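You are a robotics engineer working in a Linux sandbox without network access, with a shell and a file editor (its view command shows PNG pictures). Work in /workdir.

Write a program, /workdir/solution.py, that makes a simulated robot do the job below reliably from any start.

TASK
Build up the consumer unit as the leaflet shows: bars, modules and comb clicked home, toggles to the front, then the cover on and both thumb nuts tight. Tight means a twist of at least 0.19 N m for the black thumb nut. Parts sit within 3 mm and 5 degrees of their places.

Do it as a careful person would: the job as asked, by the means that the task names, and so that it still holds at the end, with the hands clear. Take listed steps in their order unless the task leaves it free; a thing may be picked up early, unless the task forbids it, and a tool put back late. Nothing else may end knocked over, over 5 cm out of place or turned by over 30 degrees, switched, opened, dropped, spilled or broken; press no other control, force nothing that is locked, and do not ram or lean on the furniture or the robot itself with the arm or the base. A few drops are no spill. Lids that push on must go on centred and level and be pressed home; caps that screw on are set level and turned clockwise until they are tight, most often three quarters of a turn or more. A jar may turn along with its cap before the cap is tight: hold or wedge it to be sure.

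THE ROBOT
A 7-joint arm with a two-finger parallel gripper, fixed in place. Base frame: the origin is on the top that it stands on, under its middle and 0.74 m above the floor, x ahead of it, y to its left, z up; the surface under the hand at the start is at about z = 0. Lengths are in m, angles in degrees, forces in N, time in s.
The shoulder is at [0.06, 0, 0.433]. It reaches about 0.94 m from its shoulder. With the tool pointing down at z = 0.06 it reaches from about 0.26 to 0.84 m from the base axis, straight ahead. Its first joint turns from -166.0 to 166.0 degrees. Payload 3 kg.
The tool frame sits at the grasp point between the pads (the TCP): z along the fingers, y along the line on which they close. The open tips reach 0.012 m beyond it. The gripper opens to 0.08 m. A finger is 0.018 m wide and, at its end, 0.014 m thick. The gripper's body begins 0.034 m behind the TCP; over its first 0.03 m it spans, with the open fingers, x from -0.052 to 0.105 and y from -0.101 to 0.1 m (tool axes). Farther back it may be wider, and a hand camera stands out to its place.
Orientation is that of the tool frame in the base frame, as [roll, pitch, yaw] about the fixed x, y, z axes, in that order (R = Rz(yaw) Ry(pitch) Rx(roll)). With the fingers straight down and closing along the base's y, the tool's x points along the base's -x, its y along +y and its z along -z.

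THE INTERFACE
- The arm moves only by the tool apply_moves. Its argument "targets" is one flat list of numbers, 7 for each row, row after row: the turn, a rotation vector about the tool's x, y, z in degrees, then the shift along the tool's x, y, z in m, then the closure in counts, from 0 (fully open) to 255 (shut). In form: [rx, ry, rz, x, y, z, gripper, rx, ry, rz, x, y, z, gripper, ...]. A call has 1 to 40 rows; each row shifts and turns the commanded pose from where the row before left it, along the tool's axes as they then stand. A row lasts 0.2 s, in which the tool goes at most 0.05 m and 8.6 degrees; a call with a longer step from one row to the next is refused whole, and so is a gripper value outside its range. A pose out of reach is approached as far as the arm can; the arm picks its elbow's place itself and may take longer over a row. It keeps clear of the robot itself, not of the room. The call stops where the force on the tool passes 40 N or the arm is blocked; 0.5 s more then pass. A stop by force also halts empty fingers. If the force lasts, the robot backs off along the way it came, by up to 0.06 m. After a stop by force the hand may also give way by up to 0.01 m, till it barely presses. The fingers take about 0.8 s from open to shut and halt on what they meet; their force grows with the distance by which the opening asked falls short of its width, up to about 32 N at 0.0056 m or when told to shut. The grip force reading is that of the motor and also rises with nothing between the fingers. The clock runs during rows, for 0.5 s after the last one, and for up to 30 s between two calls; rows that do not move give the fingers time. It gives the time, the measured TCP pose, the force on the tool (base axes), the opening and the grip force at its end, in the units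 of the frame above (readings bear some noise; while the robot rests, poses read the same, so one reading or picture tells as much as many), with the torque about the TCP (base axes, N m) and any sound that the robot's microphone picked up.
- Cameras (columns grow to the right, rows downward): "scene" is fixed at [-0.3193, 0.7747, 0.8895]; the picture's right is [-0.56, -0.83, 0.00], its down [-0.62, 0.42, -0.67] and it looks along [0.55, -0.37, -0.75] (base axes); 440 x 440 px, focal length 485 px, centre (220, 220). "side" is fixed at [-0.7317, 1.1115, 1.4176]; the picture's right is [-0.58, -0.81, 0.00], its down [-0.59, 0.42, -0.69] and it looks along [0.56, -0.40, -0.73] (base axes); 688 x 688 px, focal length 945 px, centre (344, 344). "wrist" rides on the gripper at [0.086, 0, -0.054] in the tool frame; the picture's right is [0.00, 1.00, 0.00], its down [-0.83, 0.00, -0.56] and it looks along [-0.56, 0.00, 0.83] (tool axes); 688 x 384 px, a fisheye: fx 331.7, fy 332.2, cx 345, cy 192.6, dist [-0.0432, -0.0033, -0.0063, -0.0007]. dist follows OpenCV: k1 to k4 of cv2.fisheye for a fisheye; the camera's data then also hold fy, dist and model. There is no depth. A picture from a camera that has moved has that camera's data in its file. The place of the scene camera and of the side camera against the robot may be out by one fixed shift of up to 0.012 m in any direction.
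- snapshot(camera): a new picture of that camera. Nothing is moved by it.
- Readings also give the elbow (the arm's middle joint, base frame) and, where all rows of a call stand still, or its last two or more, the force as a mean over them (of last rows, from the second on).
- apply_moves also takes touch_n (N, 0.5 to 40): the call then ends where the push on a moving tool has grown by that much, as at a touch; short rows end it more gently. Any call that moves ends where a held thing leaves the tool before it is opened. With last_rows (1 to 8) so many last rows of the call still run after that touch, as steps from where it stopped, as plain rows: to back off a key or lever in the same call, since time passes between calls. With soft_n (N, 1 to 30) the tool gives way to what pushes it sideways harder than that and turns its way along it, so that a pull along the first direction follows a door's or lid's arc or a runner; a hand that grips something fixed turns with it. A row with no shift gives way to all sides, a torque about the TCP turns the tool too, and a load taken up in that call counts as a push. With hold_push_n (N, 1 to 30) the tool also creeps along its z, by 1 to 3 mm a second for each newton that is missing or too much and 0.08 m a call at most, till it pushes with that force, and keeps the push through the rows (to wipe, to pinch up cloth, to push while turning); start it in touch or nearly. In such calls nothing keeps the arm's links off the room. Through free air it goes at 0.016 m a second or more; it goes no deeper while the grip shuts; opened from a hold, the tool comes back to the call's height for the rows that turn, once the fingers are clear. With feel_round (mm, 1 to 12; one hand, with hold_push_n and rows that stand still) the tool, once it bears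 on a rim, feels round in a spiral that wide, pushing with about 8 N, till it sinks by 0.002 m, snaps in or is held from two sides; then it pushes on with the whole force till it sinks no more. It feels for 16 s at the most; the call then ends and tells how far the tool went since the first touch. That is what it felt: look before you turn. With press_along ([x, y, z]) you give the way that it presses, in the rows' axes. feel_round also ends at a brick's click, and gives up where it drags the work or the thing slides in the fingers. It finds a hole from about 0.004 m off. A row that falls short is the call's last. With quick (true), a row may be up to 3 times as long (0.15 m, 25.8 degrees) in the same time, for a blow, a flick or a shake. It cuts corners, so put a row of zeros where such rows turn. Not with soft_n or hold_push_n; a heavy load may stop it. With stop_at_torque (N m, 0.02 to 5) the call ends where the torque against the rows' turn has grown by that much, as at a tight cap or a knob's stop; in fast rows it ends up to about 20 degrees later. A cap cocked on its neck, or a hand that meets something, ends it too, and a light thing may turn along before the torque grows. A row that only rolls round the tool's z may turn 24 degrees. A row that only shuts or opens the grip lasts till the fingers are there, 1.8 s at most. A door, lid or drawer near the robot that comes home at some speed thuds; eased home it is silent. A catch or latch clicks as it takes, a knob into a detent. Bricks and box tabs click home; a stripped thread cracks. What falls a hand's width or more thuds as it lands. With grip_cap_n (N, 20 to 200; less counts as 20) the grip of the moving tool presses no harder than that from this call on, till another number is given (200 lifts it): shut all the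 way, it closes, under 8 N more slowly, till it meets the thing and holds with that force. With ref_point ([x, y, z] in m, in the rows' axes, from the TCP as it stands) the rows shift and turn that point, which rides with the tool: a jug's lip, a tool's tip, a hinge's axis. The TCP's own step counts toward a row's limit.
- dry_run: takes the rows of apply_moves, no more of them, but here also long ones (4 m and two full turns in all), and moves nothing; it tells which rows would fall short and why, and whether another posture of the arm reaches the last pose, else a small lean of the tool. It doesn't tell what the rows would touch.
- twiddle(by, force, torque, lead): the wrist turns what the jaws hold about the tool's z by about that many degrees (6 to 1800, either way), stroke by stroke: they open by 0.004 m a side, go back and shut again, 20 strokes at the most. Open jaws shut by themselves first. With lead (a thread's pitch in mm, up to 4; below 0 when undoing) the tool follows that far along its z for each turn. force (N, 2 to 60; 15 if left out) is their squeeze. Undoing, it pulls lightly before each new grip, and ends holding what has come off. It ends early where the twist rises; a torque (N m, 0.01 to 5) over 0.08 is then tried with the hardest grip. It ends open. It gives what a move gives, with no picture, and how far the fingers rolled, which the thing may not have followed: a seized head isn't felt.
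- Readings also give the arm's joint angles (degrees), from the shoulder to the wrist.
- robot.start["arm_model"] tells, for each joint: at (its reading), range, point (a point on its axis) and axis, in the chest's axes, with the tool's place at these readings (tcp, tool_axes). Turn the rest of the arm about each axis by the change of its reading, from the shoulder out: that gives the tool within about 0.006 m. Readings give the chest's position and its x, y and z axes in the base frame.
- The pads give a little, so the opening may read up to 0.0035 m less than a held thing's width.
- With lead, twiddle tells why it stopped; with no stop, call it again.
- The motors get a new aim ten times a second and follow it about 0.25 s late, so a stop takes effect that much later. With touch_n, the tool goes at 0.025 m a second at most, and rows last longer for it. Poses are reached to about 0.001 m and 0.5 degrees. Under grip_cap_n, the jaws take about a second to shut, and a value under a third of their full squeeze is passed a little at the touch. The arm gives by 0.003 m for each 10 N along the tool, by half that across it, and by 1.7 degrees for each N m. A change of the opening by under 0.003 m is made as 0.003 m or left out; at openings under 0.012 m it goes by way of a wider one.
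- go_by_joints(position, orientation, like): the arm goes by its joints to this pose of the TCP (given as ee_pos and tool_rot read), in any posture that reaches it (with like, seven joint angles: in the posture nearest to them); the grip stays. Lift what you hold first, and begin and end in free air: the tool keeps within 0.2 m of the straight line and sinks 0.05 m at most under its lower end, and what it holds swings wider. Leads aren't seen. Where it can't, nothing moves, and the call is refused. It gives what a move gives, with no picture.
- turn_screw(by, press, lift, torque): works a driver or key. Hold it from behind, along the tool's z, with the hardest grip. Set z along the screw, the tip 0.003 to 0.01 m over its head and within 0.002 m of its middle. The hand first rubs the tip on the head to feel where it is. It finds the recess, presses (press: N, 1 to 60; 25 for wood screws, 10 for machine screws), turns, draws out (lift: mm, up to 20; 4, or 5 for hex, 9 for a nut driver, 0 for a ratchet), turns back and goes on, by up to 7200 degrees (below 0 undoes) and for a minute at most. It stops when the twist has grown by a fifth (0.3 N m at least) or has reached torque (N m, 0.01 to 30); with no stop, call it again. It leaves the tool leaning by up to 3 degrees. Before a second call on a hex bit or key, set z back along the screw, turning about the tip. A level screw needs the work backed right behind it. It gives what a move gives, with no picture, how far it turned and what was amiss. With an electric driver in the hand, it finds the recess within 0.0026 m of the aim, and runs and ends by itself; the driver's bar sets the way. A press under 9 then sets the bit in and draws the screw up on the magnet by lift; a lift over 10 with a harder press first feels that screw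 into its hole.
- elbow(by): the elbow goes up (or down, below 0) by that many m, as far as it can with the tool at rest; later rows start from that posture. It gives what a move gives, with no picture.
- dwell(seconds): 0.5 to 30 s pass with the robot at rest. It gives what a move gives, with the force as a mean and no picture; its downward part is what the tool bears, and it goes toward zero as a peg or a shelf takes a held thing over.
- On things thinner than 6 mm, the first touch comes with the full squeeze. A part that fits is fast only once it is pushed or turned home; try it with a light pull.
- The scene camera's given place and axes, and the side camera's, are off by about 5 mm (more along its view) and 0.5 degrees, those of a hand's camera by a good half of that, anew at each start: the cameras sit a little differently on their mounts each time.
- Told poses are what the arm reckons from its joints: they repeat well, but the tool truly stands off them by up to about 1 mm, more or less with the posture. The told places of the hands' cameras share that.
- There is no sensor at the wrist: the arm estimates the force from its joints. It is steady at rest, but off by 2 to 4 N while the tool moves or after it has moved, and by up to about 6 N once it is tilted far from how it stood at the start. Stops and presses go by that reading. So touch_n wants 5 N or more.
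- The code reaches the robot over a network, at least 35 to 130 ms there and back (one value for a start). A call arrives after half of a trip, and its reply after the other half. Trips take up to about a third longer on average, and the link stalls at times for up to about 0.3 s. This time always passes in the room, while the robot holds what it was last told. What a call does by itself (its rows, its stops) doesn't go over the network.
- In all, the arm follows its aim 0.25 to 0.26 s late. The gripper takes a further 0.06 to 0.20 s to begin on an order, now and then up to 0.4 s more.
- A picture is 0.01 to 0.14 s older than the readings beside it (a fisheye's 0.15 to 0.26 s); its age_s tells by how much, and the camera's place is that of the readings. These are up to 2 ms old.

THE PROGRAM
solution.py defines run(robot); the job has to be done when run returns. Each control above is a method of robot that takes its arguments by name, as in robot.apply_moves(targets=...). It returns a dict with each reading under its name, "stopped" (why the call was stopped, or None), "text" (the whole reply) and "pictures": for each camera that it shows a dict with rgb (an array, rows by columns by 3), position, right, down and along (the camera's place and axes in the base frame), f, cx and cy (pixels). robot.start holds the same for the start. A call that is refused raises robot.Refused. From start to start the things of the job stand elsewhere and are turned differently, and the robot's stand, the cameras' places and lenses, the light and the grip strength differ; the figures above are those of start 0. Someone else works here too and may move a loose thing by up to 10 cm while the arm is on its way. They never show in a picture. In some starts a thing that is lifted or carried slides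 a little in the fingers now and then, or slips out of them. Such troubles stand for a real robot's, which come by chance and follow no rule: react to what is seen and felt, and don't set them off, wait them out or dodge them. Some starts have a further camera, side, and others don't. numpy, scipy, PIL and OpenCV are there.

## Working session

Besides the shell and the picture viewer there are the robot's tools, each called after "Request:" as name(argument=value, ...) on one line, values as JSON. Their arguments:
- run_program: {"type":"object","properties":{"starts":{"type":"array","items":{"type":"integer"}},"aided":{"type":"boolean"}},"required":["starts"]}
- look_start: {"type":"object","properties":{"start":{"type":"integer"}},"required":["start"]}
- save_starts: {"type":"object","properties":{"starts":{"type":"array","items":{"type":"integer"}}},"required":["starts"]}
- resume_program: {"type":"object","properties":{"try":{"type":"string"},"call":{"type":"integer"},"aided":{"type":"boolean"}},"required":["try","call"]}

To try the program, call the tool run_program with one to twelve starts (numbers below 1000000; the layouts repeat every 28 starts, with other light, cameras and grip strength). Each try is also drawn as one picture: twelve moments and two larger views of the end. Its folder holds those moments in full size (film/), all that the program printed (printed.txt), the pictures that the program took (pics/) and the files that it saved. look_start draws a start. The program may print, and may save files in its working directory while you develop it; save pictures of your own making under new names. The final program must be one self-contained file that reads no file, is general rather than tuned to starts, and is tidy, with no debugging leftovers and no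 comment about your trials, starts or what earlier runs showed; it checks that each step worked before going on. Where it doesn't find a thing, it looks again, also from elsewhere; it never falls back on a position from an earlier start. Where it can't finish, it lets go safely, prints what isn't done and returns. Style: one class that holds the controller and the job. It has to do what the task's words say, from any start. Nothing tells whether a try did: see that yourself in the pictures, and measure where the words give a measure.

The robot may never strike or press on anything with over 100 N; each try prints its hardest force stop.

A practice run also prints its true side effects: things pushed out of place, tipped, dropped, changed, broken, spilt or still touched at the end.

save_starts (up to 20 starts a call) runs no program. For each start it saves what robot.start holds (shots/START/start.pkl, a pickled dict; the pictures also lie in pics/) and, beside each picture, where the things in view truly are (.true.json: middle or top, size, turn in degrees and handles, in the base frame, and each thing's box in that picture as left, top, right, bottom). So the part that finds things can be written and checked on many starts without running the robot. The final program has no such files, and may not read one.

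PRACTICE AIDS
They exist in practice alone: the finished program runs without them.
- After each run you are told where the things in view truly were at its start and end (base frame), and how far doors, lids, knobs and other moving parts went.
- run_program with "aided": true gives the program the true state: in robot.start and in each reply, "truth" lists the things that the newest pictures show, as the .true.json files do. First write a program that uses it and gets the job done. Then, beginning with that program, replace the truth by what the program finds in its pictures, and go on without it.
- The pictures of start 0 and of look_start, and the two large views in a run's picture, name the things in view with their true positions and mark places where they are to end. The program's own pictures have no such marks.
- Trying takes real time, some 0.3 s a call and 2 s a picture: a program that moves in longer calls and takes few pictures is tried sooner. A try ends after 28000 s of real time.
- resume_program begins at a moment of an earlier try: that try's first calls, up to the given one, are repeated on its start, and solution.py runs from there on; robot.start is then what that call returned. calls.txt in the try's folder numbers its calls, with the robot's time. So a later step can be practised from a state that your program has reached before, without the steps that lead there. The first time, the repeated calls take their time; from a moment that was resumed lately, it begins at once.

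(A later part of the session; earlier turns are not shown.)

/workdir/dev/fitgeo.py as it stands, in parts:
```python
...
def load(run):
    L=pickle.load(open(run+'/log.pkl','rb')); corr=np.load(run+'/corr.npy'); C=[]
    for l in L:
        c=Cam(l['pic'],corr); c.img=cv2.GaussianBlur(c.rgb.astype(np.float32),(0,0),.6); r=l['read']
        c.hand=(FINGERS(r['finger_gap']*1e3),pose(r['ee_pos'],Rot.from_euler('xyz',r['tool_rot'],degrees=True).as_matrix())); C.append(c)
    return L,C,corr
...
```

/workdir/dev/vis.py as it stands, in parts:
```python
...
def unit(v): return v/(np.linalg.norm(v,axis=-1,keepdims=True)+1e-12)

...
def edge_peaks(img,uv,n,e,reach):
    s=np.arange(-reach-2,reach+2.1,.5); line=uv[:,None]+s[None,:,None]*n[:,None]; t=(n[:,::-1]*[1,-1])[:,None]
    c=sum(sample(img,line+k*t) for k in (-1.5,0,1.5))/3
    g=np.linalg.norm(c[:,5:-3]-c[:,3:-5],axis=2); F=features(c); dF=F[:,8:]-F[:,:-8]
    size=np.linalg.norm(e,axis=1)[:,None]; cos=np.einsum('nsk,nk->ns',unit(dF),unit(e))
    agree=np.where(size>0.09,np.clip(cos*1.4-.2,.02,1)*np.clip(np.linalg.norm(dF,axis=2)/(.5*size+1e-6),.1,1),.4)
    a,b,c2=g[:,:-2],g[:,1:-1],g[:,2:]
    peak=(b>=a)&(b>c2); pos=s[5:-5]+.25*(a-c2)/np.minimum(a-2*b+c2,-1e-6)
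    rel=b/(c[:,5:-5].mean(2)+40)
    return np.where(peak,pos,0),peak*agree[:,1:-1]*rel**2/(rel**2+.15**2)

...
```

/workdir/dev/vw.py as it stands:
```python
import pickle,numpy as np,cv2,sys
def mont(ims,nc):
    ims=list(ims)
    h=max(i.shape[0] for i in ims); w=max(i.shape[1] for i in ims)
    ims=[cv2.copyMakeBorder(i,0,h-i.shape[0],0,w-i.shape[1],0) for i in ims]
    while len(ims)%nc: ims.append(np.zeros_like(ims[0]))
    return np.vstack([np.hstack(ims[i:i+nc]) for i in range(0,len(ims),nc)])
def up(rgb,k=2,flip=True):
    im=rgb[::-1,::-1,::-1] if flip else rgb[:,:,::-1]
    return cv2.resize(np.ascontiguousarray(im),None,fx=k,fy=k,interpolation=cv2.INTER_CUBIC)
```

```bash
cd /workdir; cat > dev/p1_geo.py <<'E'
"""Builds up the consumer unit: bars, modules, comb, cover and thumb nuts.

Every thing is a model of boxes and cylinders.  The hand camera finds it by colour, and its
edges are then fitted to the picture, on the table as well as in the hand.  Poses are 4 x 4
matrices in the base frame, in m; the tables of sizes are in mm.
"""
from itertools import product
from types import SimpleNamespace as Record

import cv2
import numpy as np
from numpy.linalg import inv, norm
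from scipy.spatial.transform import Rotation

# ---------------------------------------------------------------- poses

UP = np.array([0.0, 0.0, 1.0])
FINGERS_DOWN = np.diag([-1.0, 1.0, -1.0])


def pose(place=(0, 0, 0), axes=np.eye(3)):
    T = np.eye(4)
    T[:3, :3], T[:3, 3] = axes, place
    return T


def turn(degrees, axis=UP):
    return Rotation.from_rotvec(np.radians(degrees) * np.asarray(axis, float)).as_matrix()


def rotation_vector(axes):
    return Rotation.from_matrix(axes).as_rotvec(degrees=True)


def apply(T, points):
    return np.asarray(points) @ T[:3, :3].T + T[:3, 3]


def shifted(T, by):
    return pose(T[:3, 3] + by, T[:3, :3])


def direction(v):
    return v / (norm(v, axis=-1, keepdims=True) + 1e-12)


def bearing(v):
    return np.degrees(np.arctan2(v[1], v[0]))


def difference(A, B):
    """Distance and angle between two poses."""
    return norm(A[:3, 3] - B[:3, 3]), norm(rotation_vector(A[:3, :3].T @ B[:3, :3]))


def tool_down(place, heading):
    """Tool pose with the fingers down and the camera looking along the heading."""
    return pose(place, turn(heading) @ FINGERS_DOWN)


# ---------------------------------------------------------------- models

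PAINTS = dict(wood=(165, 135, 105), board=(85, 50, 32), label=(175, 155, 35), white=(205, 205, 205),
              grey=(160, 162, 168), rail=(165, 165, 135), slate=(95, 98, 104), black=(42, 42, 45),
              hole=(8, 8, 8), red=(205, 35, 30), blue=(30, 75, 175), yellow=(220, 175, 35),
              green=(30, 135, 60), orange=(215, 100, 35), brass=(185, 145, 60))
PAINT = {name: i for i, name in enumerate(PAINTS)}


def box(paint, x, y, z):
    """A solid; each range is a pair of bounds or a half width."""
    return PAINT[paint], False, [(-r, r) if np.isscalar(r) else sorted(r) for r in (x, y, z)]


def cylinder(paint, x, radius, z):
    return PAINT[paint], True, [(x - radius, x + radius), (-radius, radius), z]


def make_shape(solids, step=2.0):
    """The solids as arrays, with points and tangents along all of their edges."""
    paint, is_round, ranges = (np.array(a) for a in zip(*solids))
    lo, hi = ranges[..., 0] / 1000, ranges[..., 1] / 1000
    points, tangents = [], []
    for low, size, rounded in zip(lo, hi - lo, is_round):
        if rounded:
            t = np.linspace(0, 2 * np.pi, max(16, int(size[0] * 3140 / step)), endpoint=False)
            for z in (0, 1):
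                points.append(low + size * np.c_[0.5 + np.cos(t) / 2, 0.5 + np.sin(t) / 2, z + 0 * t])
                tangents.append(np.c_[-np.sin(t), np.cos(t), 0 * t])
            continue
        for axis, u, v in product(range(3), (0, 1), (0, 1)):
            n = int(size[axis] * 1000 / step + 0.4)
            t = (np.arange(n) + 0.5) / max(n, 1)
            points.append(low + size * np.roll(np.c_[t, u + 0 * t, v + 0 * t], axis, 1))
            tangents.append(np.tile(np.eye(3)[axis], (n, 1)))
    corners = np.vstack([np.where(pick, hi, lo) for pick in product((False, True), repeat=3)])
    return Record(lo=lo, hi=hi, paint=paint, round=is_round, bounds=np.array([lo.min(0), hi.max(0)]),
                  points=np.vstack(points), tangents=np.vstack(tangents), corners=corners)


def holder_solids(x, y, length, width):
    """A holder for a bar or the comb: a pedestal with a three-sided wall at each end."""
    a, b = length / 2 + 0.5, width / 2 + 0.5
    solids = [box("grey", (x - a - 3, x + a + 3), (y - b - 3, y + b + 3), (15, 30))]
    for s in (-1, 1):
        solids.append(box("grey", (x + s * a, x + s * (a + 3)), (y - b - 3, y + b + 3), (30, 36)))
        solids += [box("grey", (x + s * (a - 12), x + s * (a + 3)), (y + t * b, y + t * (b + 3)), (30, 36))
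                   for t in (-1, 1)]
    return solids


def unit_shape():
    solids = [box("board", 185, 100, (0, 12)), box("label", 55.2, (-97.8, -83.7), (11, 12.2)),
              box("white", 170, 80, (12, 15)), box("rail", 120, 17.3, (15, 30))]
    for s in (-1, 1):
        solids += [box("white", 170, (s * 77, s * 80), (12, 29.8)),
                   box("white", (s * 167, s * 170), 80, (12, 29.8)),
                   cylinder("white", s * 150, 8.8, (15, 71)), cylinder("grey", s * 150, 3, (71, 89))]
        solids += holder_solids(s * 60, 60, 90, 14)
    solids += [box("black", (x - 0.4, x + 0.4), 15, (30, 36)) for x in (-110, -70, *range(-30, 111, 20))]
    return make_shape(solids + holder_solids(20, -54, 140, 12), 3.0)


def module_shape(paint, half):
    solids = [box("grey", half, (-31, 41), (5, 45.5)), box("grey", half, (-41, -31), (5, 21.2)),
              box("grey", half, (-41, -18.3), (0, 5)), box("grey", half, (18.3, 41), (0, 5)),
              box(paint, half, 22.2, (45.5, 65.3))]
    if paint != "grey":
        solids += [box("grey" if paint == "black" else "black", half - 2.3, (-13.7, -5.6), (65.3, 73)),
                   box("white", half - 1.6, (7.4, 16.6), (65, 65.5))]
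    return make_shape(solids, 1.5)


def bar_shape(paint):
    return make_shape([box(paint, 44.8, 6.8, (0, 18)), box("brass", 41, 3.9, (18, 25.7))], 1.5)


def comb_shape():
    teeth = [box("orange", (x - 3.1, x + 3.1), (5.9, 21), (16.6, 18)) for x in range(-60, 61, 20)]
    return make_shape([box("orange", 70, 5.9, (0, 22)), box("orange", 14.8, 5.9, (22, 40))] + teeth, 1.5)


def cover_shape():
    solids = []
    for s in (-1, 1):
        solids += [box("white", 170, (s * 23.8, s * 80), (41.5, 44.2)),
                   box("white", (s * 110.4, s * 170), 80, (41.5, 44.2)),
                   box("white", 170, (s * 77, s * 80), (0, 44.2)),
                   box("white", (s * 167, s * 170), 80, (0, 44.2)),
                   box("slate", 29.6, (s * 49.8, s * 60.3), (44.2, 61.8)),
                   cylinder("hole", s * 150, 3.8, (44, 44.25))]
    return make_shape(solids)


def nut_shape():
    return make_shape([cylinder("black", 0, 12.6, (0, 16)), cylinder("hole", 0, 4, (-0.05, 16.05))], 1.0)


def hand_shape(gap):
    """The gripper, its cameras and the wrist in the tool frame, at an opening in m."""
    g = gap * 500
    solids = [box("white", 21, 101, (-50, -34)), box("white", 30, 101, (-102, -50)),
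              box("black", (-52, -20), 16, (-72, -34)), box("black", (68, 106), 17, (-82, -42)),
              box("black", (30, 75), 7, (-105, -68)), box("white", 48, 48, (-270, -102))]
    for s in (-1, 1):
        solids += [box("black", 9, (s * g, s * (g + 14)), (-7, 12)),
                   box("white", 10, (s * g, s * (g + 20)), (-16, -7)),
                   box("white", 11, (s * g, s * (g + 27)), (-34, -16))]
    return make_shape(solids, 8.0)


STAND = make_shape([box("black", (-200, 146), (-132, 217), (70, 101)), cylinder("grey", 0, 110, (0, 12)),
                    cylinder("grey", 0, 70, (12, 70)), box("white", (-95, 135), 95, (101, 240))], 6.0)


def cast_on_shape(shape, origin, rays):
    """Distance, paint and face of the nearest solid along each ray, in the shape's frame."""
    rays = np.where(np.abs(rays) < 1e-9, 1e-9, rays)
    distance, paint, face = np.full(len(rays), np.inf), np.zeros(len(rays), int), np.zeros(len(rays), int)
    t = (shape.bounds[:, None] - origin) / rays
    hit = np.flatnonzero(np.maximum(t.min(0).max(1), 0) <= t.max(0).min(1))
    if len(hit):
        rays = rays[hit]
        a, b = (shape.lo - origin) / rays[:, None], (shape.hi - origin) / rays[:, None]
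        near, far = np.minimum(a, b), np.maximum(a, b)
        for i in np.flatnonzero(shape.round):
            centre = (shape.lo[i, :2] + shape.hi[i, :2]) / 2 - origin[:2]
            radius = (shape.hi[i, 0] - shape.lo[i, 0]) / 2
            A, B = (rays[:, :2] ** 2).sum(1), rays[:, :2] @ centre
            D = B * B - A * (centre @ centre - radius ** 2)
            root = np.sqrt(np.maximum(D, 0))
            near[:, i, :2] = np.where(D > 0, (B - root) / A, np.inf)[:, None]
            far[:, i, :2] = ((B + root) / A)[:, None]
        t = np.maximum(np.maximum(near[..., 0], near[..., 1]), near[..., 2])
        t[(t > np.minimum(np.minimum(far[..., 0], far[..., 1]), far[..., 2])) | (t < 0)] = np.inf
        first, row = t.argmin(1), np.arange(len(hit))
        distance[hit], paint[hit], face[hit] = t[row, first], shape.paint[first], near[row, first].argmax(1)
    return distance, paint, face


def cast(bodies, origin, rays):
    """The same for the table and a list of (shape, pose), in the base frame."""
    distance = (origin[2] + 1e-4) / np.maximum(-rays[:, 2], 1e-3)
    paint, face = np.full(len(rays), PAINT["wood"]), np.full(len(rays), 2)
    for shape, T in bodies:
        t, p, f = cast_on_shape(shape, (origin - T[:3, 3]) @ T[:3, :3], rays @ T[:3, :3])
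        nearer = t < distance
        distance[nearer], paint[nearer], face[nearer] = t[nearer], p[nearer], f[nearer]
    return distance, paint, face


def gap_to_shape(shape, points, limit):
    """Least distance (below 0 inside) from points in a shape's frame to the shape."""
    points = points[((points > shape.bounds[0] - limit) & (points < shape.bounds[1] + limit)).all(1)]
    if not len(points):
        return limit
    offset = points[:, None] - (shape.lo + shape.hi) / 2
    half = (shape.hi - shape.lo) / 2
    d = np.abs(offset) - half
    d[:, shape.round, 0] = norm(offset[:, shape.round, :2], axis=2) - half[shape.round, 0]
    d[:, shape.round, 1] = -1
    return min(limit, (norm(np.maximum(d, 0), axis=2) + np.minimum(d.max(2), 0)).min())


def clearance(shape, T, bodies, limit=0.02):
    """Least distance between a shape at T and the bodies, up to the limit."""
    least = limit
    for other, U in bodies:
        relative = inv(U) @ T
        corners = apply(relative, shape.corners)
        if ((corners.min(0) < other.bounds[1] + least) & (corners.max(0) > other.bounds[0] - least)).all():
            least = gap_to_shape(other, np.vstack([corners, apply(relative, shape.points)]), least)
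            least = min(least, gap_to_shape(shape, apply(inv(relative), other.points[::2]), max(least, 0)))
            if least < 0:
                break
    return least


def lowest(shape, T):
    return apply(T, shape.points)[:, 2].min()


def middle(shape, T):
    return apply(T, shape.bounds.mean(0))


E
cat > dev/p2_vis.py <<'E'
# ---------------------------------------------------------------- pictures

def project(view, points):
    """Pixels at which the fisheye camera sees these points."""
    q = (points - view.T[:3, 3]) @ view.T[:3, :3]
    r = np.hypot(q[..., 0], q[..., 1]) + 1e-12
    angle = np.arctan2(r, q[..., 2])
    bent = angle * np.polyval(view.lens, np.minimum(angle, 1.4) ** 2)
    return q[..., :2] * (bent / r)[..., None] * view.focal + view.centre


def rays_through(view, pixels):
    m = (pixels - view.centre) / view.focal
    angle = bent = np.minimum(norm(m, axis=-1), 1.15)
    for _ in range(6):
        angle = bent / np.polyval(view.lens, angle ** 2)
    rays = np.concatenate([direction(m) * np.sin(angle)[..., None], np.cos(angle)[..., None]], -1)
    return rays @ view.T[:3, :3].T


def in_picture(view, pixels, margin=5):
    u, v = pixels[..., 0], pixels[..., 1]
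    height, width = view.image.shape[:2]
    return ((u > margin) & (u < width - 1 - margin) & (v > margin) & (v < height - 1 - margin)
            & (np.hypot(u - view.centre[0], v - view.centre[1]) < width / 2 - 4 - margin))


def read_pixels(image, pixels):
    u, v = np.moveaxis(pixels.astype(np.float32), -1, 0)
    return cv2.remap(image, u, v, cv2.INTER_LINEAR, borderMode=cv2.BORDER_REPLICATE)


def colour_features(rgb):
    """Log brightness and two hues that do not depend on shading."""
    r, g, b = np.moveaxis(np.asarray(rgb, np.float32), -1, 0)
    total = r + g + b + 30
    return np.stack([0.25 * np.log(total), 1.5 * (r - g) / total, 0.9 * (r + g - 2 * b) / total], -1)


PAINT_FEATURES = colour_features(list(PAINTS.values()))


def visible_edges(view, shape, T, others):
    """Edge points of a shape that show in a view, with normal, expected contrast and weight."""
    bodies = [(shape, T), view.hand] + others
    eye, points = view.T[:3, 3], apply(T, shape.points)
    pixels, distance = project(view, points), norm(points - eye, axis=1)
    along = project(view, points + 1e-3 * shape.tangents @ T[:3, :3].T) - pixels
    i = np.flatnonzero(in_picture(view, pixels) & (norm(along, axis=1) * distance > 0.1))
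    i = i[cast(bodies, eye, direction(points[i] - eye))[0] > distance[i] - 4e-4]
    normal = direction(along[i])[:, ::-1] * [1, -1]
    beside = rays_through(view, np.vstack([pixels[i] + side * normal for side in (-0.3, 0.3, -2, 2)]))
    depth, paint, face = (a.reshape(4, -1) for a in cast(bodies, eye, beside))
    shows = (((paint[0] != paint[1]) | (face[0] != face[1]) | (np.abs(depth[0] - depth[1]) > 0.003))
             & (depth[:2].min(0) > distance[i] - 0.002) & (depth[2:].min(0) > distance[i] - 0.012))
    alone = ((paint[:2] == paint[2:]) & (face[:2] == face[2:])).all(0)
    contrast = PAINT_FEATURES[paint[1]] - PAINT_FEATURES[paint[0]]
    return i[shows], normal[shows], contrast[shows], np.where(alone, 1.0, 0.3)[shows]


def edge_candidates(view, pixels, normal, contrast, reach):
    """Offsets along each normal at which the picture has an edge, and how well it matches."""
    s = np.arange(-reach - 2.5, reach + 2.6, 0.5)
    line = pixels[:, None] + s[:, None] * normal[:, None]
    along = (normal[:, ::-1] * [1, -1])[:, None]
    colour = sum(read_pixels(view.image, line + k * along) for k in (-1.5, 0, 1.5)) / 3
    slope = norm(colour[:, 5:-3] - colour[:, 3:-5], axis=2)
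    features = colour_features(colour)
    step = features[:, 9:-1] - features[:, 1:-9]
    size = norm(contrast, axis=1)[:, None]
    match = (np.clip(1.4 * np.einsum("nsk,nk->ns", direction(step), direction(contrast)) - 0.2, 0.02, 1)
             * np.clip(norm(step, axis=2) / (0.5 * size + 1e-6), 0.1, 1))
    before, here, after = slope[:, :-2], slope[:, 1:-1], slope[:, 2:]
    peak = (here >= before) & (here > after)
    offset = s[5:-5] + 0.25 * (before - after) / np.minimum(before - 2 * here + after, -1e-6)
    strength = (here / (colour[:, 5:-5].mean(2) + 40)) ** 2
    return peak * offset, peak * np.where(size > 0.09, match, 0.4) * strength / (strength + 0.0225)


def fit_edges(shape, T, views, others, spread, widths=(4, 2.5, 1.5, 1), frame=None, calibrate=False):
    """Moves a shape from T till its edges lie on those in the views.

    spread holds the expected shifts (mm) and turns (degrees) along the axes of frame, and widths
    the shrinking search range in pixels.  With calibrate, the camera's place on its mount is
    fitted too and the views are moved.  Gives the pose and the share of edges that were found.
    """
    frame = pose(middle(shape, T)) if frame is None else frame
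    centre, axes = frame[:3, 3], frame[:3, :3]
    spread = np.r_[spread, np.array([5, 5, 5, 0.6, 0.6, 0.6]) * calibrate] + 1e-3
    prior = 4 / (spread * np.tile(np.repeat([1e-3, np.pi / 180], 3), 2)) ** 2
    total, support = np.zeros(12), 0.0
    for width in widths:
        found = []
        for view in views:
            i, normal, contrast, weight = visible_edges(view, shape, T, others)
            if len(i) < 6:
                continue
            points = apply(T, shape.points[i])
            pixels = project(view, points)
            g = np.stack([((project(view, points + 1e-5 * e) - pixels) * normal).sum(1) * 1e5
                          for e in np.eye(3)], 1)
            jacobian = np.c_[g @ axes, np.cross(points - centre, g) @ axes, -g @ view.T[:3, :3],
                             -np.cross(points - view.T[:3, 3], g) @ view.T[:3, :3]]
            expected = weight * np.where(norm(contrast, axis=1) > 0.09, 1.0, 0.25)
            found.append((jacobian, weight, expected,
                          *edge_candidates(view, pixels, normal, contrast, int(2.5 * width + 2))))
        if not found:
            return T, 0.0
        jacobian, weight, expected, offset, score = (np.concatenate(a) for a in zip(*found))
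        best, x = score.max(1), np.zeros(12)
        for _ in range(8):
            residual = offset - (jacobian @ x)[:, None]
            vote = score * np.exp(-0.5 * (residual / width) ** 2)
            votes = vote.sum(1)
            pull = jacobian.T * (weight * votes * best / (votes + 0.15 * best + 0.02))
            x += np.linalg.solve(pull @ jacobian + np.diag(prior),
                                 pull @ ((vote * residual).sum(1) / (votes + 1e-9)) - prior * (x + total))
        support = (weight * vote.max(1)).sum() / (expected.sum() + 5)
        total += x
        spin = turn(180 / np.pi, axes @ x[3:6])
        T = pose(centre + axes @ x[:3] - spin @ centre, spin) @ T
        for view in views if calibrate else ():
            view.T = view.T @ pose(x[6:9], turn(180 / np.pi, x[9:]))
    return T, support


E
cat > dev/exp.py <<'E'
import pickle
exec(open('/workdir/dev/p1_geo.py').read()+open('/workdir/dev/p2_vis.py').read())
np.set_printoptions(precision=2,suppress=True,linewidth=170)
def mkview(pic,tool,gap,mount):
    u,_,vt=np.linalg.svd(np.array([pic['right'],pic['down'],pic['along']]).T); told=pose(pic['position'],u@vt)
    return Record(image=cv2.GaussianBlur(pic['rgb'].astype(np.float32),(0,0),.6),told=told,T=told@mount,focal=np.array([pic['f'],pic['fy']]),centre=np.array([pic['cx'],pic['cy']]),lens=np.r_[pic['dist'][::-1],1],tool=tool,hand=(hand_shape(gap+.002),tool))
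def six(T): return np.r_[T[:3,3]*1e3,rotation_vector(T[:3,:3])]
class X:
    def __init__(s,robot): s.r=robot; s.last=robot.start; s.g=0; s.mount=np.eye(4); s.log=[]; s.U=unit_shape(); s.placed=[]
    def tool(s): return pose(s.last['ee_pos'],Rotation.from_euler('xyz',s.last['tool_rot'],degrees=True).as_matrix())
    def call(s,rows,**k):
        s.last=s.r.apply_moves(targets=[float(x) for r in rows for x in r],**k)
        extra={k:v for k,v in s.last.items() if k not in ('text','time_s','ee_pos','tool_rot','wrist_force','torque','finger_gap','grasp_force','joint angles','elbow',"joints allow a turn about the tool's z of",'chest position','chest axes','truth','pictures') and v}
        if extra: print('   !',extra)
        return s.last
    def go(s,T,step=.04,gain=1,**k):
        A=s.tool(); rv=rotation_vector(A[:3,:3].T@T[:3,:3])*gain; d=(T[:3,3]-A[:3,3])*gain
        n=int(max(1,np.ceil(norm(d)/step),np.ceil(norm(rv)/8)))
        rows=[[*(rv/n),*((A[:3,:3]@turn(i/n,rv)).T@d/n),s.g] for i in range(n)]
        for i in range(0,n,40): s.call(rows[i:i+40],**k)
    def grip(s,gap,**k):
        s.g=int(np.clip(255*(1-gap/.08),0,255)); s.call([[0]*6+[s.g]],**k)
    def look(s,name=''):
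        p=s.r.snapshot(camera='wrist')['pictures']['wrist']; s.log.append(dict(name=name,pic=p,read={k:v for k,v in s.last.items() if k!='pictures'}))
        return mkview(p,s.tool(),s.last['finger_gap'],s.mount)
    def st(s,n): print(n,'pos',np.array(s.last['ee_pos'])*1e3,'F',s.last['wrist_force'],'M',s.last['torque'],'gap',s.last['finger_gap'],'gf',s.last['grasp_force'],'t',s.last['time_s'])
    def truth(s,name,i=0):
        t=[t for t in s.T0 if t['name']==name][i]; return pose([*t['centre'][:2],0],turn(t['yaw']))
    def calib(s):
        s.T0=s.r.start['truth']; U=s.truth('consumer unit'); h=bearing(U[:3,1]); V=[]
        for dy,yaw in ((-.03,0),(0,90),(0,170)):
            s.go(tool_down(apply(U,[0,dy,.16]),h+yaw)); V.append(s.look('cal'))
        U,sup=fit_edges(s.U,U,V,[],[10,10,0,0,0,3],(5,3,2,1.5,1,.8),calibrate=True)
        s.mount=inv(V[0].told)@V[0].T; s.unit=U; print('unit',six(U),sup,'mount',six(s.mount)); s.go(tool_down(apply(U,[0,0,.2]),h+90))
    def up(s,z=.2):
        T=s.tool(); T[2,3]=z; s.go(T)
    def pick(s,shape,T,G,width,wide=.016):
        s.up(); A=T@G; B=A.copy(); B[2,3]=.2; s.g=0; s.go(B); s.go(shifted(A,[0,0,.06])); v=s.look('pre')
        T,sup=fit_edges(shape,T,[v],[(s.U,s.unit)],[5,5,0,0,0,5]); print('pick',six(T),round(sup,2))
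        s.grip(width+wide); s.go(T@G,step=.015); s.grip(0); s.st('gripped'); s.up(.2); s.st('lifted'); return inv(G)
    def align(s,shape,H,goal,lift,n=3,spread=(3,.5,3,1,4,1)):
        for k in range(n):
            if k==0:
                A=s.unit@shifted(goal,[0,0,lift])@inv(H); B=A.copy(); B[2,3]=.2; s.go(B); s.go(A,step=.02)
            v=s.look('align'); known=[(sh,s.unit@g) for sh,g in s.placed]
            P,sup=fit_edges(shape,v.tool@H,[v],known+[(s.U,s.unit)],spread,frame=v.tool)
            U,su=fit_edges(s.U,s.unit,[v],known+[(shape,P)],[1,1,.7,.15,.15,.3],(2,1.2,.8),frame=pose(apply(s.unit,goal[:3,3])))
            H=inv(v.tool)@P; want=U@shifted(goal,[0,0,lift]); e=six(inv(want)@P)
            print(' inhand',six(pose(axes=FINGERS_DOWN)@H),round(sup,2),'unit',six(inv(s.unit)@U),round(su,2),'err',e)
            if k<n-1: s.go(want@inv(H),gain=1 if norm(e)>2 else .6)
        return H,U
    def press(s,H,U,goal,force=25):
        z=lambda:six(inv(U@goal)@s.tool()@H)
        s.go(shifted(s.tool(),[0,0,-z()[2]/1e3-.003]),step=.002,touch_n=8); s.st('touch'); print('  rel',z())
        s.call([[0]*6+[s.g]]*8,hold_push_n=force); s.st('press'); print('  rel',z())
    def leave(s,shape,goal,width,wide=.01):
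        s.grip(width+wide); s.go(shifted(s.tool(),[0,0,.04]),step=.02); v=s.look('left'); known=[(sh,s.unit@g) for sh,g in s.placed]
        U,su=fit_edges(s.U,s.unit,[v],known+[(shape,s.unit@goal)],[1,1,.7,.15,.15,.3],(2,1.2,.8),frame=pose(apply(s.unit,goal[:3,3])))
        P,sup=fit_edges(shape,U@goal,[v],known+[(s.U,U)],[3,3,3,3,3,3]); print(' seated',six(inv(U@goal)@P),round(sup,2)); s.placed.append((shape,goal))
    def save(s): pickle.dump(s.log,open('log.pkl','wb'))
def G_(p,h=180): return tool_down(np.array(p)/1e3,h)
def goal_(*p): return pose(np.array(p)/1e3)
E
cat > solution.py <<'E'
import sys
sys.path.insert(0,'/workdir/dev')
from exp import *
def run(robot):
    x=X(robot); x.calib()
    for nm,i,sh,G,w,goal,lift in (('blue neutral bar',0,bar_shape('blue'),G_([0,0,16]),.014,goal_(-60,60,30),.011),
        ('green earth bar',0,bar_shape('green'),G_([0,0,16]),.014,goal_(60,60,30),.011),
        ('main isolator',0,module_shape('red',18.6),G_([0,0,60]),.0444,goal_(-90,0,25),.015),
        ('trip module',0,module_shape('black',18.6),G_([0,0,60]),.0444,goal_(-50,0,25),.015),
        ('blue breaker',0,module_shape('blue',8.6),G_([0,0,60]),.0444,goal_(-20,0,25),.015),
        ('blue breaker',1,module_shape('blue',8.6),G_([0,0,60]),.0444,goal_(0,0,25),.015)):
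        print('==',nm)
        H=x.pick(sh,x.truth(nm,i),G,w); H,U=x.align(sh,H,goal,lift); x.press(H,U,goal); x.leave(sh,goal,w)
    x.save()
E
```

```text
(no output)
```

Request:
run_program(starts=[12], aided=true)

```text
start 12: the program ran to its end; ended at 155 s after 127 calls; force stops 0; side effects: none; picture: runs/007_start12/film.png
truly, at the start (base frame, m): consumer unit middle [0.466, -0.059, 0.045], turned -134.0 degrees; white front cover middle [0.232, -0.355, 0.031], turned -35.0 degrees; main isolator middle [0.693, 0.062, 0.037], turned -153.0 degrees; trip module middle [0.749, 0.131, 0.037], turned -129.0 degrees; blue breaker middle [0.597, 0.146, 0.037], turned -152.0 degrees; blue breaker middle [0.487, 0.288, 0.037], turned -160.0 degrees; yellow breaker middle [0.576, 0.23, 0.037], turned -135.0 degrees; green breaker middle [0.606, 0.29, 0.037], turned -166.0 degrees; yellow breaker middle [0.518, 0.35, 0.037], turned -133.0 degrees; green breaker middle [0.676, 0.214, 0.037], turned -116.0 degrees; blank module middle [0.677, 0.341, 0.033], turned -150.0 degrees; blue neutral bar middle [0.349, 0.188, 0.013], turned -112.0 degrees; green earth bar middle [0.396, 0.069, 0.013], turned -147.0 degrees; orange busbar comb middle [0.241, 0.076, 0.02], turned -134.0 degrees; black thumb nut middle [0.216, -0.117, 0.008], turned -125.0 degrees; black thumb nut middle [0.351, -0.279, 0.008], turned -132.0 degrees
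truly, at the end (base frame, m): consumer unit middle [0.466, -0.059, 0.045], turned -134.0 degrees; white front cover middle [0.232, -0.355, 0.031], turned -35.0 degrees; main isolator middle [0.53, 0.006, 0.062], turned -135.0 degrees; trip module middle [0.502, -0.023, 0.062], turned -134.0 degrees; blue breaker middle [0.481, -0.045, 0.062], turned -134.0 degrees; blue breaker middle [0.467, -0.059, 0.062], turned -134.0 degrees; yellow breaker middle [0.576, 0.23, 0.037], turned -135.0 degrees; green breaker middle [0.606, 0.29, 0.037], turned -166.0 degrees; yellow breaker middle [0.518, 0.35, 0.037], turned -133.0 degrees; green breaker middle [0.676, 0.214, 0.037], turned -116.0 degrees; blank module middle [0.677, 0.341, 0.033], turned -150.0 degrees; blue neutral bar middle [0.551, -0.058, 0.043], turned -134.0 degrees; green earth bar middle [0.467, -0.144, 0.043], turned -134.0 degrees; orange busbar comb middle [0.241, 0.076, 0.02], turned -134.0 degrees; black thumb nut middle [0.216, -0.117, 0.008], turned -125.0 degrees; black thumb nut middle [0.351, -0.279, 0.008], turned -132.0 degrees
.07  0.64  0.1   0.01  0.75  0.09]
 inhand [  0.35  -0.52 -60.63  -1.17   0.53 179.8 ] 0.57 unit [-0.18 -0.46  0.51 -0.03 -0.02  0.01] 0.59 err [-0.55  0.83 -0.23  0.37  0.27  0.09]
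   ! {'stopped': "stopped in row 8: the force on the tool changed by as much as was asked; the commanded pose now lies on the row's line, as far along as the tool got", 'stopped in row 8': "the force on the tool changed by as much as was asked; the commanded pose now lies on the row's line, as far along as the tool got"}
touch pos [481.5 -44.6  90.2] F [2.4, -1.9, 1.5] M [0.1, 0.44, 0.12] gap 0.0448 gf 35.5 t 126.4
  rel [-0.27  0.84  4.07  0.37  0.27 -0.01]
   ! {'mean force': [-1.47, -1.13, 19.09], 'heard': 'snap'}
press pos [481.5 -44.4  85. ] F [-2.1, -0.8, 20.9] M [-0.24, 0.17, 0.24] gap 0.0448 gf 35.5 t 128.5
  rel [-0.52  0.8  -1.13  0.47  0.37  0.29]
   ! {'mean force': [1.23, -0.06, 0.65]}
 seated [-0.12  0.58 -0.21  0.17 -0.81  0.06] 0.57
== blue breaker
pick [ 487.71  288.86   -0.      0.      0.   -160.63] 0.58
   ! {'mean force': [1.1, -0.54, 0.88]}
   ! {'mean force': [1.99, -1.62, -0.31]}
gripped pos [488.4 288.5  60. ] F [2.0, -1.1, -0.1] M [0.01, 0.21, -0.09] gap 0.0446 gf 36.3 t 139.9
lifted pos [488.  288.8 199.8] F [0.4, -3.2, 0.4] M [0.33, 0.22, -0.07] gap 0.0446 gf 35.3 t 141.2
 inhand [ -0.66   0.05 -60.19  -0.08  -0.35 179.31] 0.54 unit [-0.4  -0.13  0.3  -0.03 -0.02  0.05] 0.6 err [ 0.87  0.42 -0.98  0.01  0.07 -0.74]
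 inhand [ -0.6    0.2  -60.44  -0.02  -0.41 179.2 ] 0.56 unit [-0.17 -0.33 -0.08 -0.06 -0.01  0.03] 0.6 err [-0.06 -0.19  0.14 -0.    0.03 -0.34]
 inhand [ -0.59   0.18 -60.42  -0.12  -0.36 179.13] 0.57 unit [-0.14 -0.35 -0.12 -0.06 -0.02  0.03] 0.6 err [-0.1  -0.14  0.1   0.02  0.1  -0.4 ]
   ! {'stopped': "stopped in row 10: the force on the tool changed by as much as was asked; the commanded pose now lies on the row's line, as far along as the tool got", 'stopped in row 10': "the force on the tool changed by as much as was asked; the commanded pose now lies on the row's line, as far along as the tool got"}
touch pos [467.7 -58.3  88.1] F [3.6, 1.0, -1.5] M [-0.07, 0.53, 0.28] gap 0.0446 gf 35.5 t 150.1
  rel [-0.46  0.36  2.8   0.02  0.1  -0.4 ]
   ! {'mean force': [-2.15, -0.91, 20.25], 'heard': 'snap'}
press pos [468.  -58.4  84.8] F [-3.7, -0.7, 25.2] M [-0.04, 0.78, 0.36] gap 0.0446 gf 36.2 t 152.2
  rel [-0.82  0.54 -0.5  -0.08  0.29 -0.3 ]
   ! {'mean force': [1.15, -0.79, -0.4]}
 seated [-0.33  0.4  -0.46 -0.09 -0.06 -0.37] 0.67
```

```bash
cd /workdir; grep -v "stopped in row\|mean force.*\]}" runs/007_start12/printed.txt | head -52 | cut -c1-190; python3 - <<'E'
import sys; sys.path.insert(0,'dev')
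from vw import *
L=pickle.load(open('runs/007_start12/log.pkl','rb'))
cv2.imwrite('v/b.png',mont([up(L[i]['pic']['rgb'],1) for i in (6,16,31,32)],2))
E
```

```text
unit [ 466.85  -59.14    0.     -0.     -0.   -135.6 ] 0.5806519115264505 mount [ 1.84  0.89 -1.22  0.2  -0.52  1.11]
== blue neutral bar
pick [ 349.57  189.24    0.     -0.     -0.   -113.06] 0.58
gripped pos [350.1 188.9  15.8] F [1.3, -0.4, -0.7] M [-0.14, 0.15, 0.06] gap 0.0134 gf 35.7 t 20.4
lifted pos [349.5 189.7 200.2] F [0.2, -0.2, -1.0] M [0.0, -0.03, -0.15] gap 0.0134 gf 36.2 t 21.9
 inhand [ -1.52   0.13 -14.05  -0.08  -0.1  178.62] 0.56 unit [-1.27 -1.62  0.5  -0.01  0.01  0.01] 0.53 err [ 3.14  1.13  2.15 -0.05 -0.06 -1.29]
 inhand [ -1.46  -0.19 -14.22   0.05  -0.4  178.51] 0.56 unit [-1.39 -1.56  0.59 -0.03  0.05 -0.  ] 0.54 err [ 0.27  0.01 -0.54 -0.22 -0.18 -0.38]
 inhand [ -1.4   -0.11 -14.3   -0.3   -0.37 178.54] 0.55 unit [-1.45 -1.51  0.07 -0.04  0.04  0.03] 0.54 err [0.26 0.3  1.13 0.2  0.26 0.11]
touch pos [552.4 -57.4  47.2] F [0.5, -1.9, -0.6] M [0.13, 0.22, 0.1] gap 0.0134 gf 35.8 t 30.5
  rel [0.45 0.38 2.82 0.2  0.36 0.11]
   ! {'mean force': [-9.78, -0.53, 21.67], 'heard': 'snap'}
press pos [552.  -57.4  45.8] F [-11.4, -0.1, 24.6] M [0.22, 0.31, 0.14] gap 0.0134 gf 36.1 t 32.6
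  rel [0.74 0.08 1.42 0.1  0.35 0.11]
 seated [ 0.82  0.04  0.82  0.18 -0.91  0.3 ] 0.61
== green earth bar
pick [ 396.73   69.33    0.     -0.     -0.   -148.06] 0.59
gripped pos [395.9  69.7  15.8] F [2.3, -0.5, 1.5] M [-0.27, 0.29, 0.3] gap 0.0134 gf 35.9 t 43.7
lifted pos [395.4  69.4 200.2] F [2.3, 0.4, -0.9] M [-0.15, 0.21, -0.09] gap 0.0134 gf 35.7 t 45.3
 inhand [ -0.05   0.08 -14.6   -0.28   0.2  178.94] 0.46 unit [-1.12  0.92  0.32 -0.    0.02  0.05] 0.54 err [ 1.28 -1.75  1.3   0.03  0.36 -1.3 ]
 inhand [ -0.08   0.16 -14.81  -0.04   0.33 178.78] 0.46 unit [-1.16  0.76  0.11 -0.03  0.01  0.04] 0.56 err [ 1.23  0.39  0.22 -0.05 -0.49  0.04]
 inhand [  0.     0.12 -14.8   -0.11   0.29 178.81] 0.46 unit [-1.23  0.79  0.09 -0.03 -0.    0.05] 0.55 err [ 1.17  0.32  0.24 -0.08 -0.43  0.06]
touch pos [ 467.5 -144.3   47.1] F [0.9, -1.1, 2.1] M [0.02, 0.02, -0.1] gap 0.0134 gf 36.1 t 54.9
  rel [ 0.45  0.24  2.24 -0.09 -0.13  0.07]
   ! {'mean force': [-5.8, 0.59, 21.89], 'heard': 'snap'}
press pos [ 467.4 -143.9   46.1] F [-6.0, 0.5, 24.3] M [0.02, 0.1, -0.12] gap 0.0134 gf 36.4 t 57.0
  rel [ 0.22 -0.08  1.24  0.01 -0.03  0.07]
 seated [ 0.14 -0.23  0.64 -0.31 -0.43 -0.  ] 0.56
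== main isolator
pick [ 692.77   61.82   -0.      0.      0.   -154.24] 0.57
gripped pos [692.9  62.5  60.1] F [1.3, 0.1, 1.1] M [-0.26, 0.12, 0.15] gap 0.0448 gf 36.1 t 70.4
lifted pos [692.5  62.3 199.6] F [2.2, -0.4, -1.5] M [-0.27, 0.22, -0.02] gap 0.0448 gf 36.3 t 71.9
 inhand [  0.49  -0.11 -60.75  -0.5    0.08 179.51] 0.51 unit [-0.38 -1.87 -0.25 -0.02  0.01 -0.02] 0.57 err [-0.42  1.92 -0.82  0.07  0.11 -0.47]
 inhand [  0.61  -0.11 -60.01  -0.6    0.1  179.47] 0.51 unit [-0.18 -2.16  0.04 -0.03 -0.01 -0.03] 0.55 err [-0.57  0.48  1.06  0.1   0.19  0.  ]
 inhand [  0.84   0.06 -60.35  -0.58   0.08 179.44] 0.51 unit [-0.33 -2.13 -0.09 -0.04 -0.01  0.01] 0.57 err [-0.5   0.34  0.16  0.1   0.18 -0.07]
touch pos [530.3   5.4  90.3] F [1.1, -1.2, 0.6] M [-0.12, 0.22, 0.12] gap 0.0448 gf 36.6 t 79.8
  rel [-0.78  0.34  5.06  0.1   0.18 -0.07]
   ! {'mean force': [-4.55, 0.01, 18.72], 'heard': 'snap'}
press pos [530.1   5.5  84.9] F [-6.4, 0.3, 24.1] M [0.04, 0.46, 0.01] gap 0.0448 gf 36.1 t 81.9
  rel [-0.92  0.03 -0.34 -0.01  0.38  0.13]
 seated [-0.67 -0.07 -0.6  -0.19 -0.86 -0.14] 0.65
== trip module
pick [ 749.68  131.3     0.      0.     -0.   -130.04] 0.68
gripped pos [749.9 132.2  59.5] F [1.9, 0.0, 0.0] M [-0.3, 0.21, 0.36] gap 0.0448 gf 35.7 t 93.6
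lifted pos [750.1 132.7 199.6] F [1.7, 1.0, -1.6] M [-0.25, 0.32, -0.08] gap 0.0448 gf 35.8 t 95.1
 inhand [ -1.37  -0.26 -59.93   1.36   0.19 179.12] 0.6 unit [-0.37 -1.04  0.15 -0.03 -0.02  0.03] 0.59 err [ 1.65  1.7  -0.06  0.15 -0.95 -0.9 ]
 inhand [ -1.3   -0.32 -60.43   1.41   0.28 178.94] 0.62 unit [-0.46 -1.01 -0.61 -0.06 -0.03 -0.  ] 0.59 err [-0.5   0.12  0.9   0.43  0.24 -0.15]
 inhand [ -1.22  -0.1  -59.88   1.26   0.37 178.89] 0.62 unit [-0.06 -1.61  0.   -0.04 -0.02  0.02] 0.58 err [-0.2   0.09 -0.58 -0.02 -0.09 -0.22]
touch pos [502.4 -22.6  89.8] F [1.4, -0.5, 3.5] M [-0.05, 0.18, 0.01] gap 0.0448 gf 36.2 t 103.5
  rel [-0.41  0.17  4.92 -0.02 -0.09 -0.22]
   ! {'mean force': [-1.99, -0.31, 18.66], 'heard': 'snap'}
press pos [503.1 -22.   84.3] F [-2.5, -0.6, 23.4] M [-0.21, 0.75, 0.15] gap 0.0448 gf 35.7 t 105.7
  rel [-1.55  0.44 -0.58  0.17  0.11 -0.22]
```

View /workdir/v/b.png

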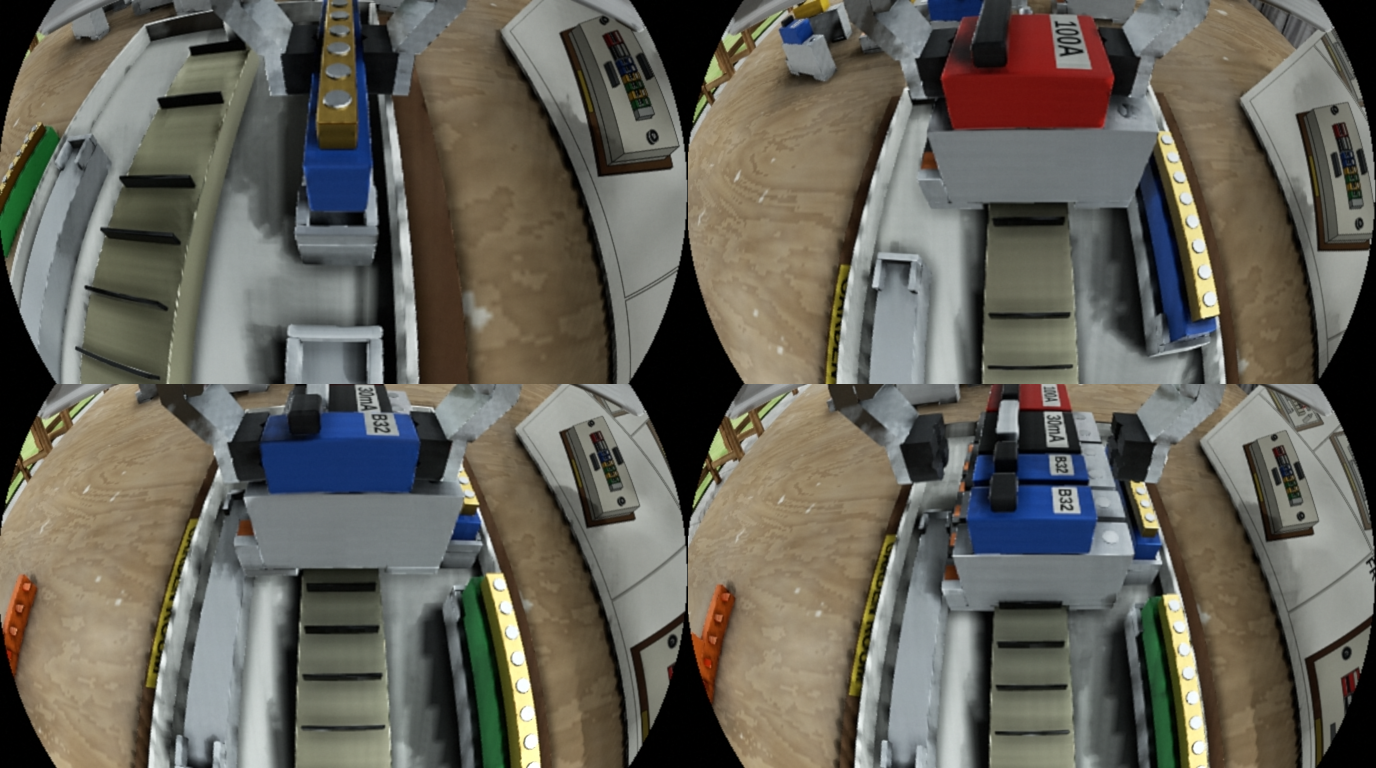

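```bash
cd /workdir; python3 - <<'E'
s=open('dev/exp.py').read()
s=s.replace("""for dy,yaw in ((-.03,0),(0,90),(0,170)):
            s.go(tool_down(apply(U,[0,dy,.16]),h+yaw))""","""for dx,dy,yaw in ((-.1,-.03,0),(.1,-.03,0),(.05,0,90),(-.12,0,90),(0,0,170)):
            s.go(tool_down(apply(U,[dx,dy,.16]),h+yaw))""")
s=s.replace("if extra: print('   !',extra)","extra={k:str(v)[:150] for k,v in extra.items() if k!='mean force' and not k.startswith('stopped in')}\n        if extra: print('   !',extra)")
open('dev/exp.py','w').write(s)
E
cat > solution.py <<'E'
import sys
sys.path.insert(0,'/workdir/dev')
from exp import *
def run(robot):
    x=X(robot); x.calib(); m=lambda c:module_shape(c,8.6); GM=G_([0,0,60])
    for nm,i,sh,G,w,goal,lift in (('blue neutral bar',0,bar_shape('blue'),G_([0,0,16]),.014,goal_(-60,60,30),.011),
        ('green earth bar',0,bar_shape('green'),G_([0,0,16]),.014,goal_(60,60,30),.011),
        ('main isolator',0,module_shape('red',18.6),GM,.0444,goal_(-90,0,25),.015),
        ('trip module',0,module_shape('black',18.6),GM,.0444,goal_(-50,0,25),.015),
        *[(n,i,m(c),GM,.0444,goal_(-20+20*k,0,25),.015) for k,(n,i,c) in enumerate((('blue breaker',0,'blue'),('blue breaker',1,'blue'),('yellow breaker',0,'yellow'),('green breaker',0,'green'),('yellow breaker',1,'yellow'),('green breaker',1,'green'),('blank module',0,'grey')))],
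        ):
        print('==',nm)
        H=x.pick(sh,x.truth(nm,i),G,w); H,U=x.align(sh,H,goal,lift,2); x.press(H,U,goal); x.leave(sh,goal,w)
    print('== comb'); sh=comb_shape(); goal=goal_(20,-54,30)
    H=x.pick(sh,x.truth('orange busbar comb')@pose([0,-.0075,0]),G_([0,0,36]),.012); H,U=x.align(sh,H,goal,.011,2); x.press(H,U,goal); x.leave(sh,goal,.012,.005)
    print('== cover'); sh=cover_shape(); goal=goal_(0,0,30)
    H=x.pick(sh,x.truth('white front cover'),G_([0,55,58],0),.0105); v=x.look('cover'); x.r.snapshot(camera='side')
    P,sup=fit_edges(sh,v.tool@H,[v],[],[3,3,3,8,5,2],(8,6,4,2,1),frame=v.tool); print(six(inv(v.tool@H)@P),sup)
    x.call([[0]*6+[x.g]]*25); v=x.look('cover')
    P,sup=fit_edges(sh,P,[v],[],[3,3,3,8,5,2],(8,6,4,2,1),frame=v.tool); print(six(inv(v.tool@H)@P),sup); x.st('held')
    pickle.dump((x.mount,x.unit,x.placed,inv(v.tool)@P,x.T0),open('state.pkl','wb'))
    x.save()
E
```

```text
(no output)
```

Request:
run_program(starts=[12], aided=true)

```text
start 12: the program ran to its end; ended at 317 s after 239 calls; force stops 0; side effects: cu cover is still touched; picture: runs/008_start12/film.png
truly, at the start (base frame, m): consumer unit middle [0.466, -0.059, 0.045], turned -134.0 degrees; white front cover middle [0.232, -0.355, 0.031], turned -35.0 degrees; main isolator middle [0.693, 0.062, 0.037], turned -153.0 degrees; trip module middle [0.749, 0.131, 0.037], turned -129.0 degrees; blue breaker middle [0.597, 0.146, 0.037], turned -152.0 degrees; blue breaker middle [0.487, 0.288, 0.037], turned -160.0 degrees; yellow breaker middle [0.576, 0.23, 0.037], turned -135.0 degrees; green breaker middle [0.606, 0.29, 0.037], turned -166.0 degrees; yellow breaker middle [0.518, 0.35, 0.037], turned -133.0 degrees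; green breaker middle [0.676, 0.214, 0.037], turned -116.0 degrees; blank module middle [0.677, 0.341, 0.033], turned -150.0 degrees; blue neutral bar middle [0.349, 0.188, 0.013], turned -112.0 degrees; green earth bar middle [0.396, 0.069, 0.013], turned -147.0 degrees; orange busbar comb middle [0.241, 0.076, 0.02], turned -134.0 degrees; black thumb nut middle [0.216, -0.117, 0.008], turned -125.0 degrees; black thumb nut middle [0.351, -0.279, 0.008], turned -132.0 degrees
truly, at the end (base frame, m): consumer unit middle [0.466, -0.059, 0.045], turned -134.0 degrees; white front cover middle [0.233, -0.353, 0.175], turned -35.0 degrees; main isolator middle [0.53, 0.005, 0.062], turned -134.0 degrees; trip module middle [0.502, -0.023, 0.062], turned -135.0 degrees; blue breaker middle [0.481, -0.045, 0.062], turned -134.0 degrees; blue breaker middle [0.467, -0.06, 0.062], turned -134.0 degrees; yellow breaker middle [0.453, -0.074, 0.062], turned -134.0 degrees; green breaker middle [0.439, -0.088, 0.062], turned -134.0 degrees; yellow breaker middle [0.425, -0.103, 0.062], turned -134.0 degrees; green breaker middle [0.411, -0.117, 0.062], turned -134.0 degrees; blank module middle [0.397, -0.131, 0.058], turned -134.0 degrees; blue neutral bar middle [0.551, -0.059, 0.043], turned -135.0 degrees; green earth bar middle [0.467, -0.144, 0.043], turned -134.0 degrees; orange busbar comb middle [0.241, 0.076, 0.02], turned -134.0 degrees; black thumb nut middle [0.216, -0.117, 0.008], turned -125.0 degrees; black thumb nut middle [0.351, -0.279, 0.008], turned -132.0 degrees
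'stopped': "stopped in row 9: the force on the tool changed by as much as was asked; the commanded pose now lies on the row's line, as far along as the tool got"}
touch pos [ 397.3 -129.2   88.2] F [1.4, -1.4, 1.2] M [-0.27, 0.36, 0.16] gap 0.0443 gf 35.9 t 275.0
  rel [-0.9  -0.28  3.4   0.14  0.21  0.13]
   ! {'heard': 'snap'}
press pos [ 397.5 -130.    84.4] F [-2.6, 0.7, 27.1] M [0.03, 0.15, 0.06] gap 0.0443 gf 36.4 t 277.1
  rel [-0.78  0.63 -0.4   0.35  0.5   0.13]
 seated [-0.48  0.67 -0.33  0.2   0.47 -0.2 ] 0.7
== comb
   ! {'out of reach, approached as far as the arm can': 'row 4 (row 4: joint 4 at its end (1 is at the shoulder); short by 0.017 m and 0.0 degrees)'}
   ! {'out of reach, approached as far as the arm can': 'row 1 (row 1: joint 4 at its end (1 is at the shoulder); short by 0.03 m and 0.0 degrees)'}
pick [ 235.1    81.22   -0.     -0.      0.   -133.83] 0.55
   ! {'out of reach, approached as far as the arm can': 'row 1 (row 1: joint 4 at its end (1 is at the shoulder); short by 0.006 m and 0.0 degrees)'}
gripped pos [312.2 -16.  188.9] F [1.8, -1.2, 0.6] M [-0.09, 0.15, 0.31] gap 0.0 gf 27.6 t 287.1
   ! {'out of reach, approached as far as the arm can': 'row 1 (row 1: joint 4 at its end (1 is at the shoulder); short by 0.005 m and 0.0 degrees)'}
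lifted pos [314.  -15.8 195.7] F [1.4, -2.5, 0.8] M [-0.03, 0.19, -0.03] gap 0.0 gf 27.2 t 287.9
 inhand [  -0.54   -0.27  -35.53   -0.68   -0.32 -179.76] 0.05 unit [ 0.09 -0.43  0.1   0.01  0.03 -0.11] 0.52 err [ 0.88  0.78  0.3   0.09 -0.56  0.45]
 inhand [ -0.25   0.28 -36.56  -4.36  -0.36 179.84] 0.06 unit [-0.46 -0.48  0.2   0.    0.01 -0.09] 0.49 err [ 1.27  0.26 -0.95 -0.32  2.67 -0.53]
touch pos [413.7 -35.8  63.9] F [2.4, 0.2, -0.5] M [-0.2, 0.26, 0.15] gap 0.0 gf 27.5 t 294.9
  rel [ 0.99  0.12 -2.85 -0.33  2.67 -0.43]
press pos [414.5 -36.6  62.6] F [2.2, 2.3, 24.9] M [-0.87, -0.42, 0.26] gap 0.0 gf 27.7 t 297.0
  rel [ 0.88  2.59 -4.14  1.78  2.86 -0.48]
 seated [-0.77  2.07 -0.55 -1.79 -0.16 -0.15] 0.11
== cover
pick [ 236.06 -356.99    0.     -0.     -0.    -35.2 ] 0.6
gripped pos [ 267.7 -311.7   56.6] F [1.3, -0.3, 1.3] M [-0.02, 0.3, 0.22] gap 0.012 gf 35.5 t 309.3
lifted pos [ 267.9 -310.4  200.2] F [0.8, -0.4, -2.1] M [0.04, 0.13, 0.1] gap 0.012 gf 35.8 t 310.7
[-3.57 -0.09  1.32 -0.05 -0.03  0.11] 0.372189096482897
[-3.63  0.44  1.33  0.14 -0.11  0.15] 0.39137254187646997
held pos [ 268.5 -310.9  201. ] F [0.4, 1.7, -2.1] M [-0.23, -0.03, -0.02] gap 0.012 gf 35.8 t 316.4
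```

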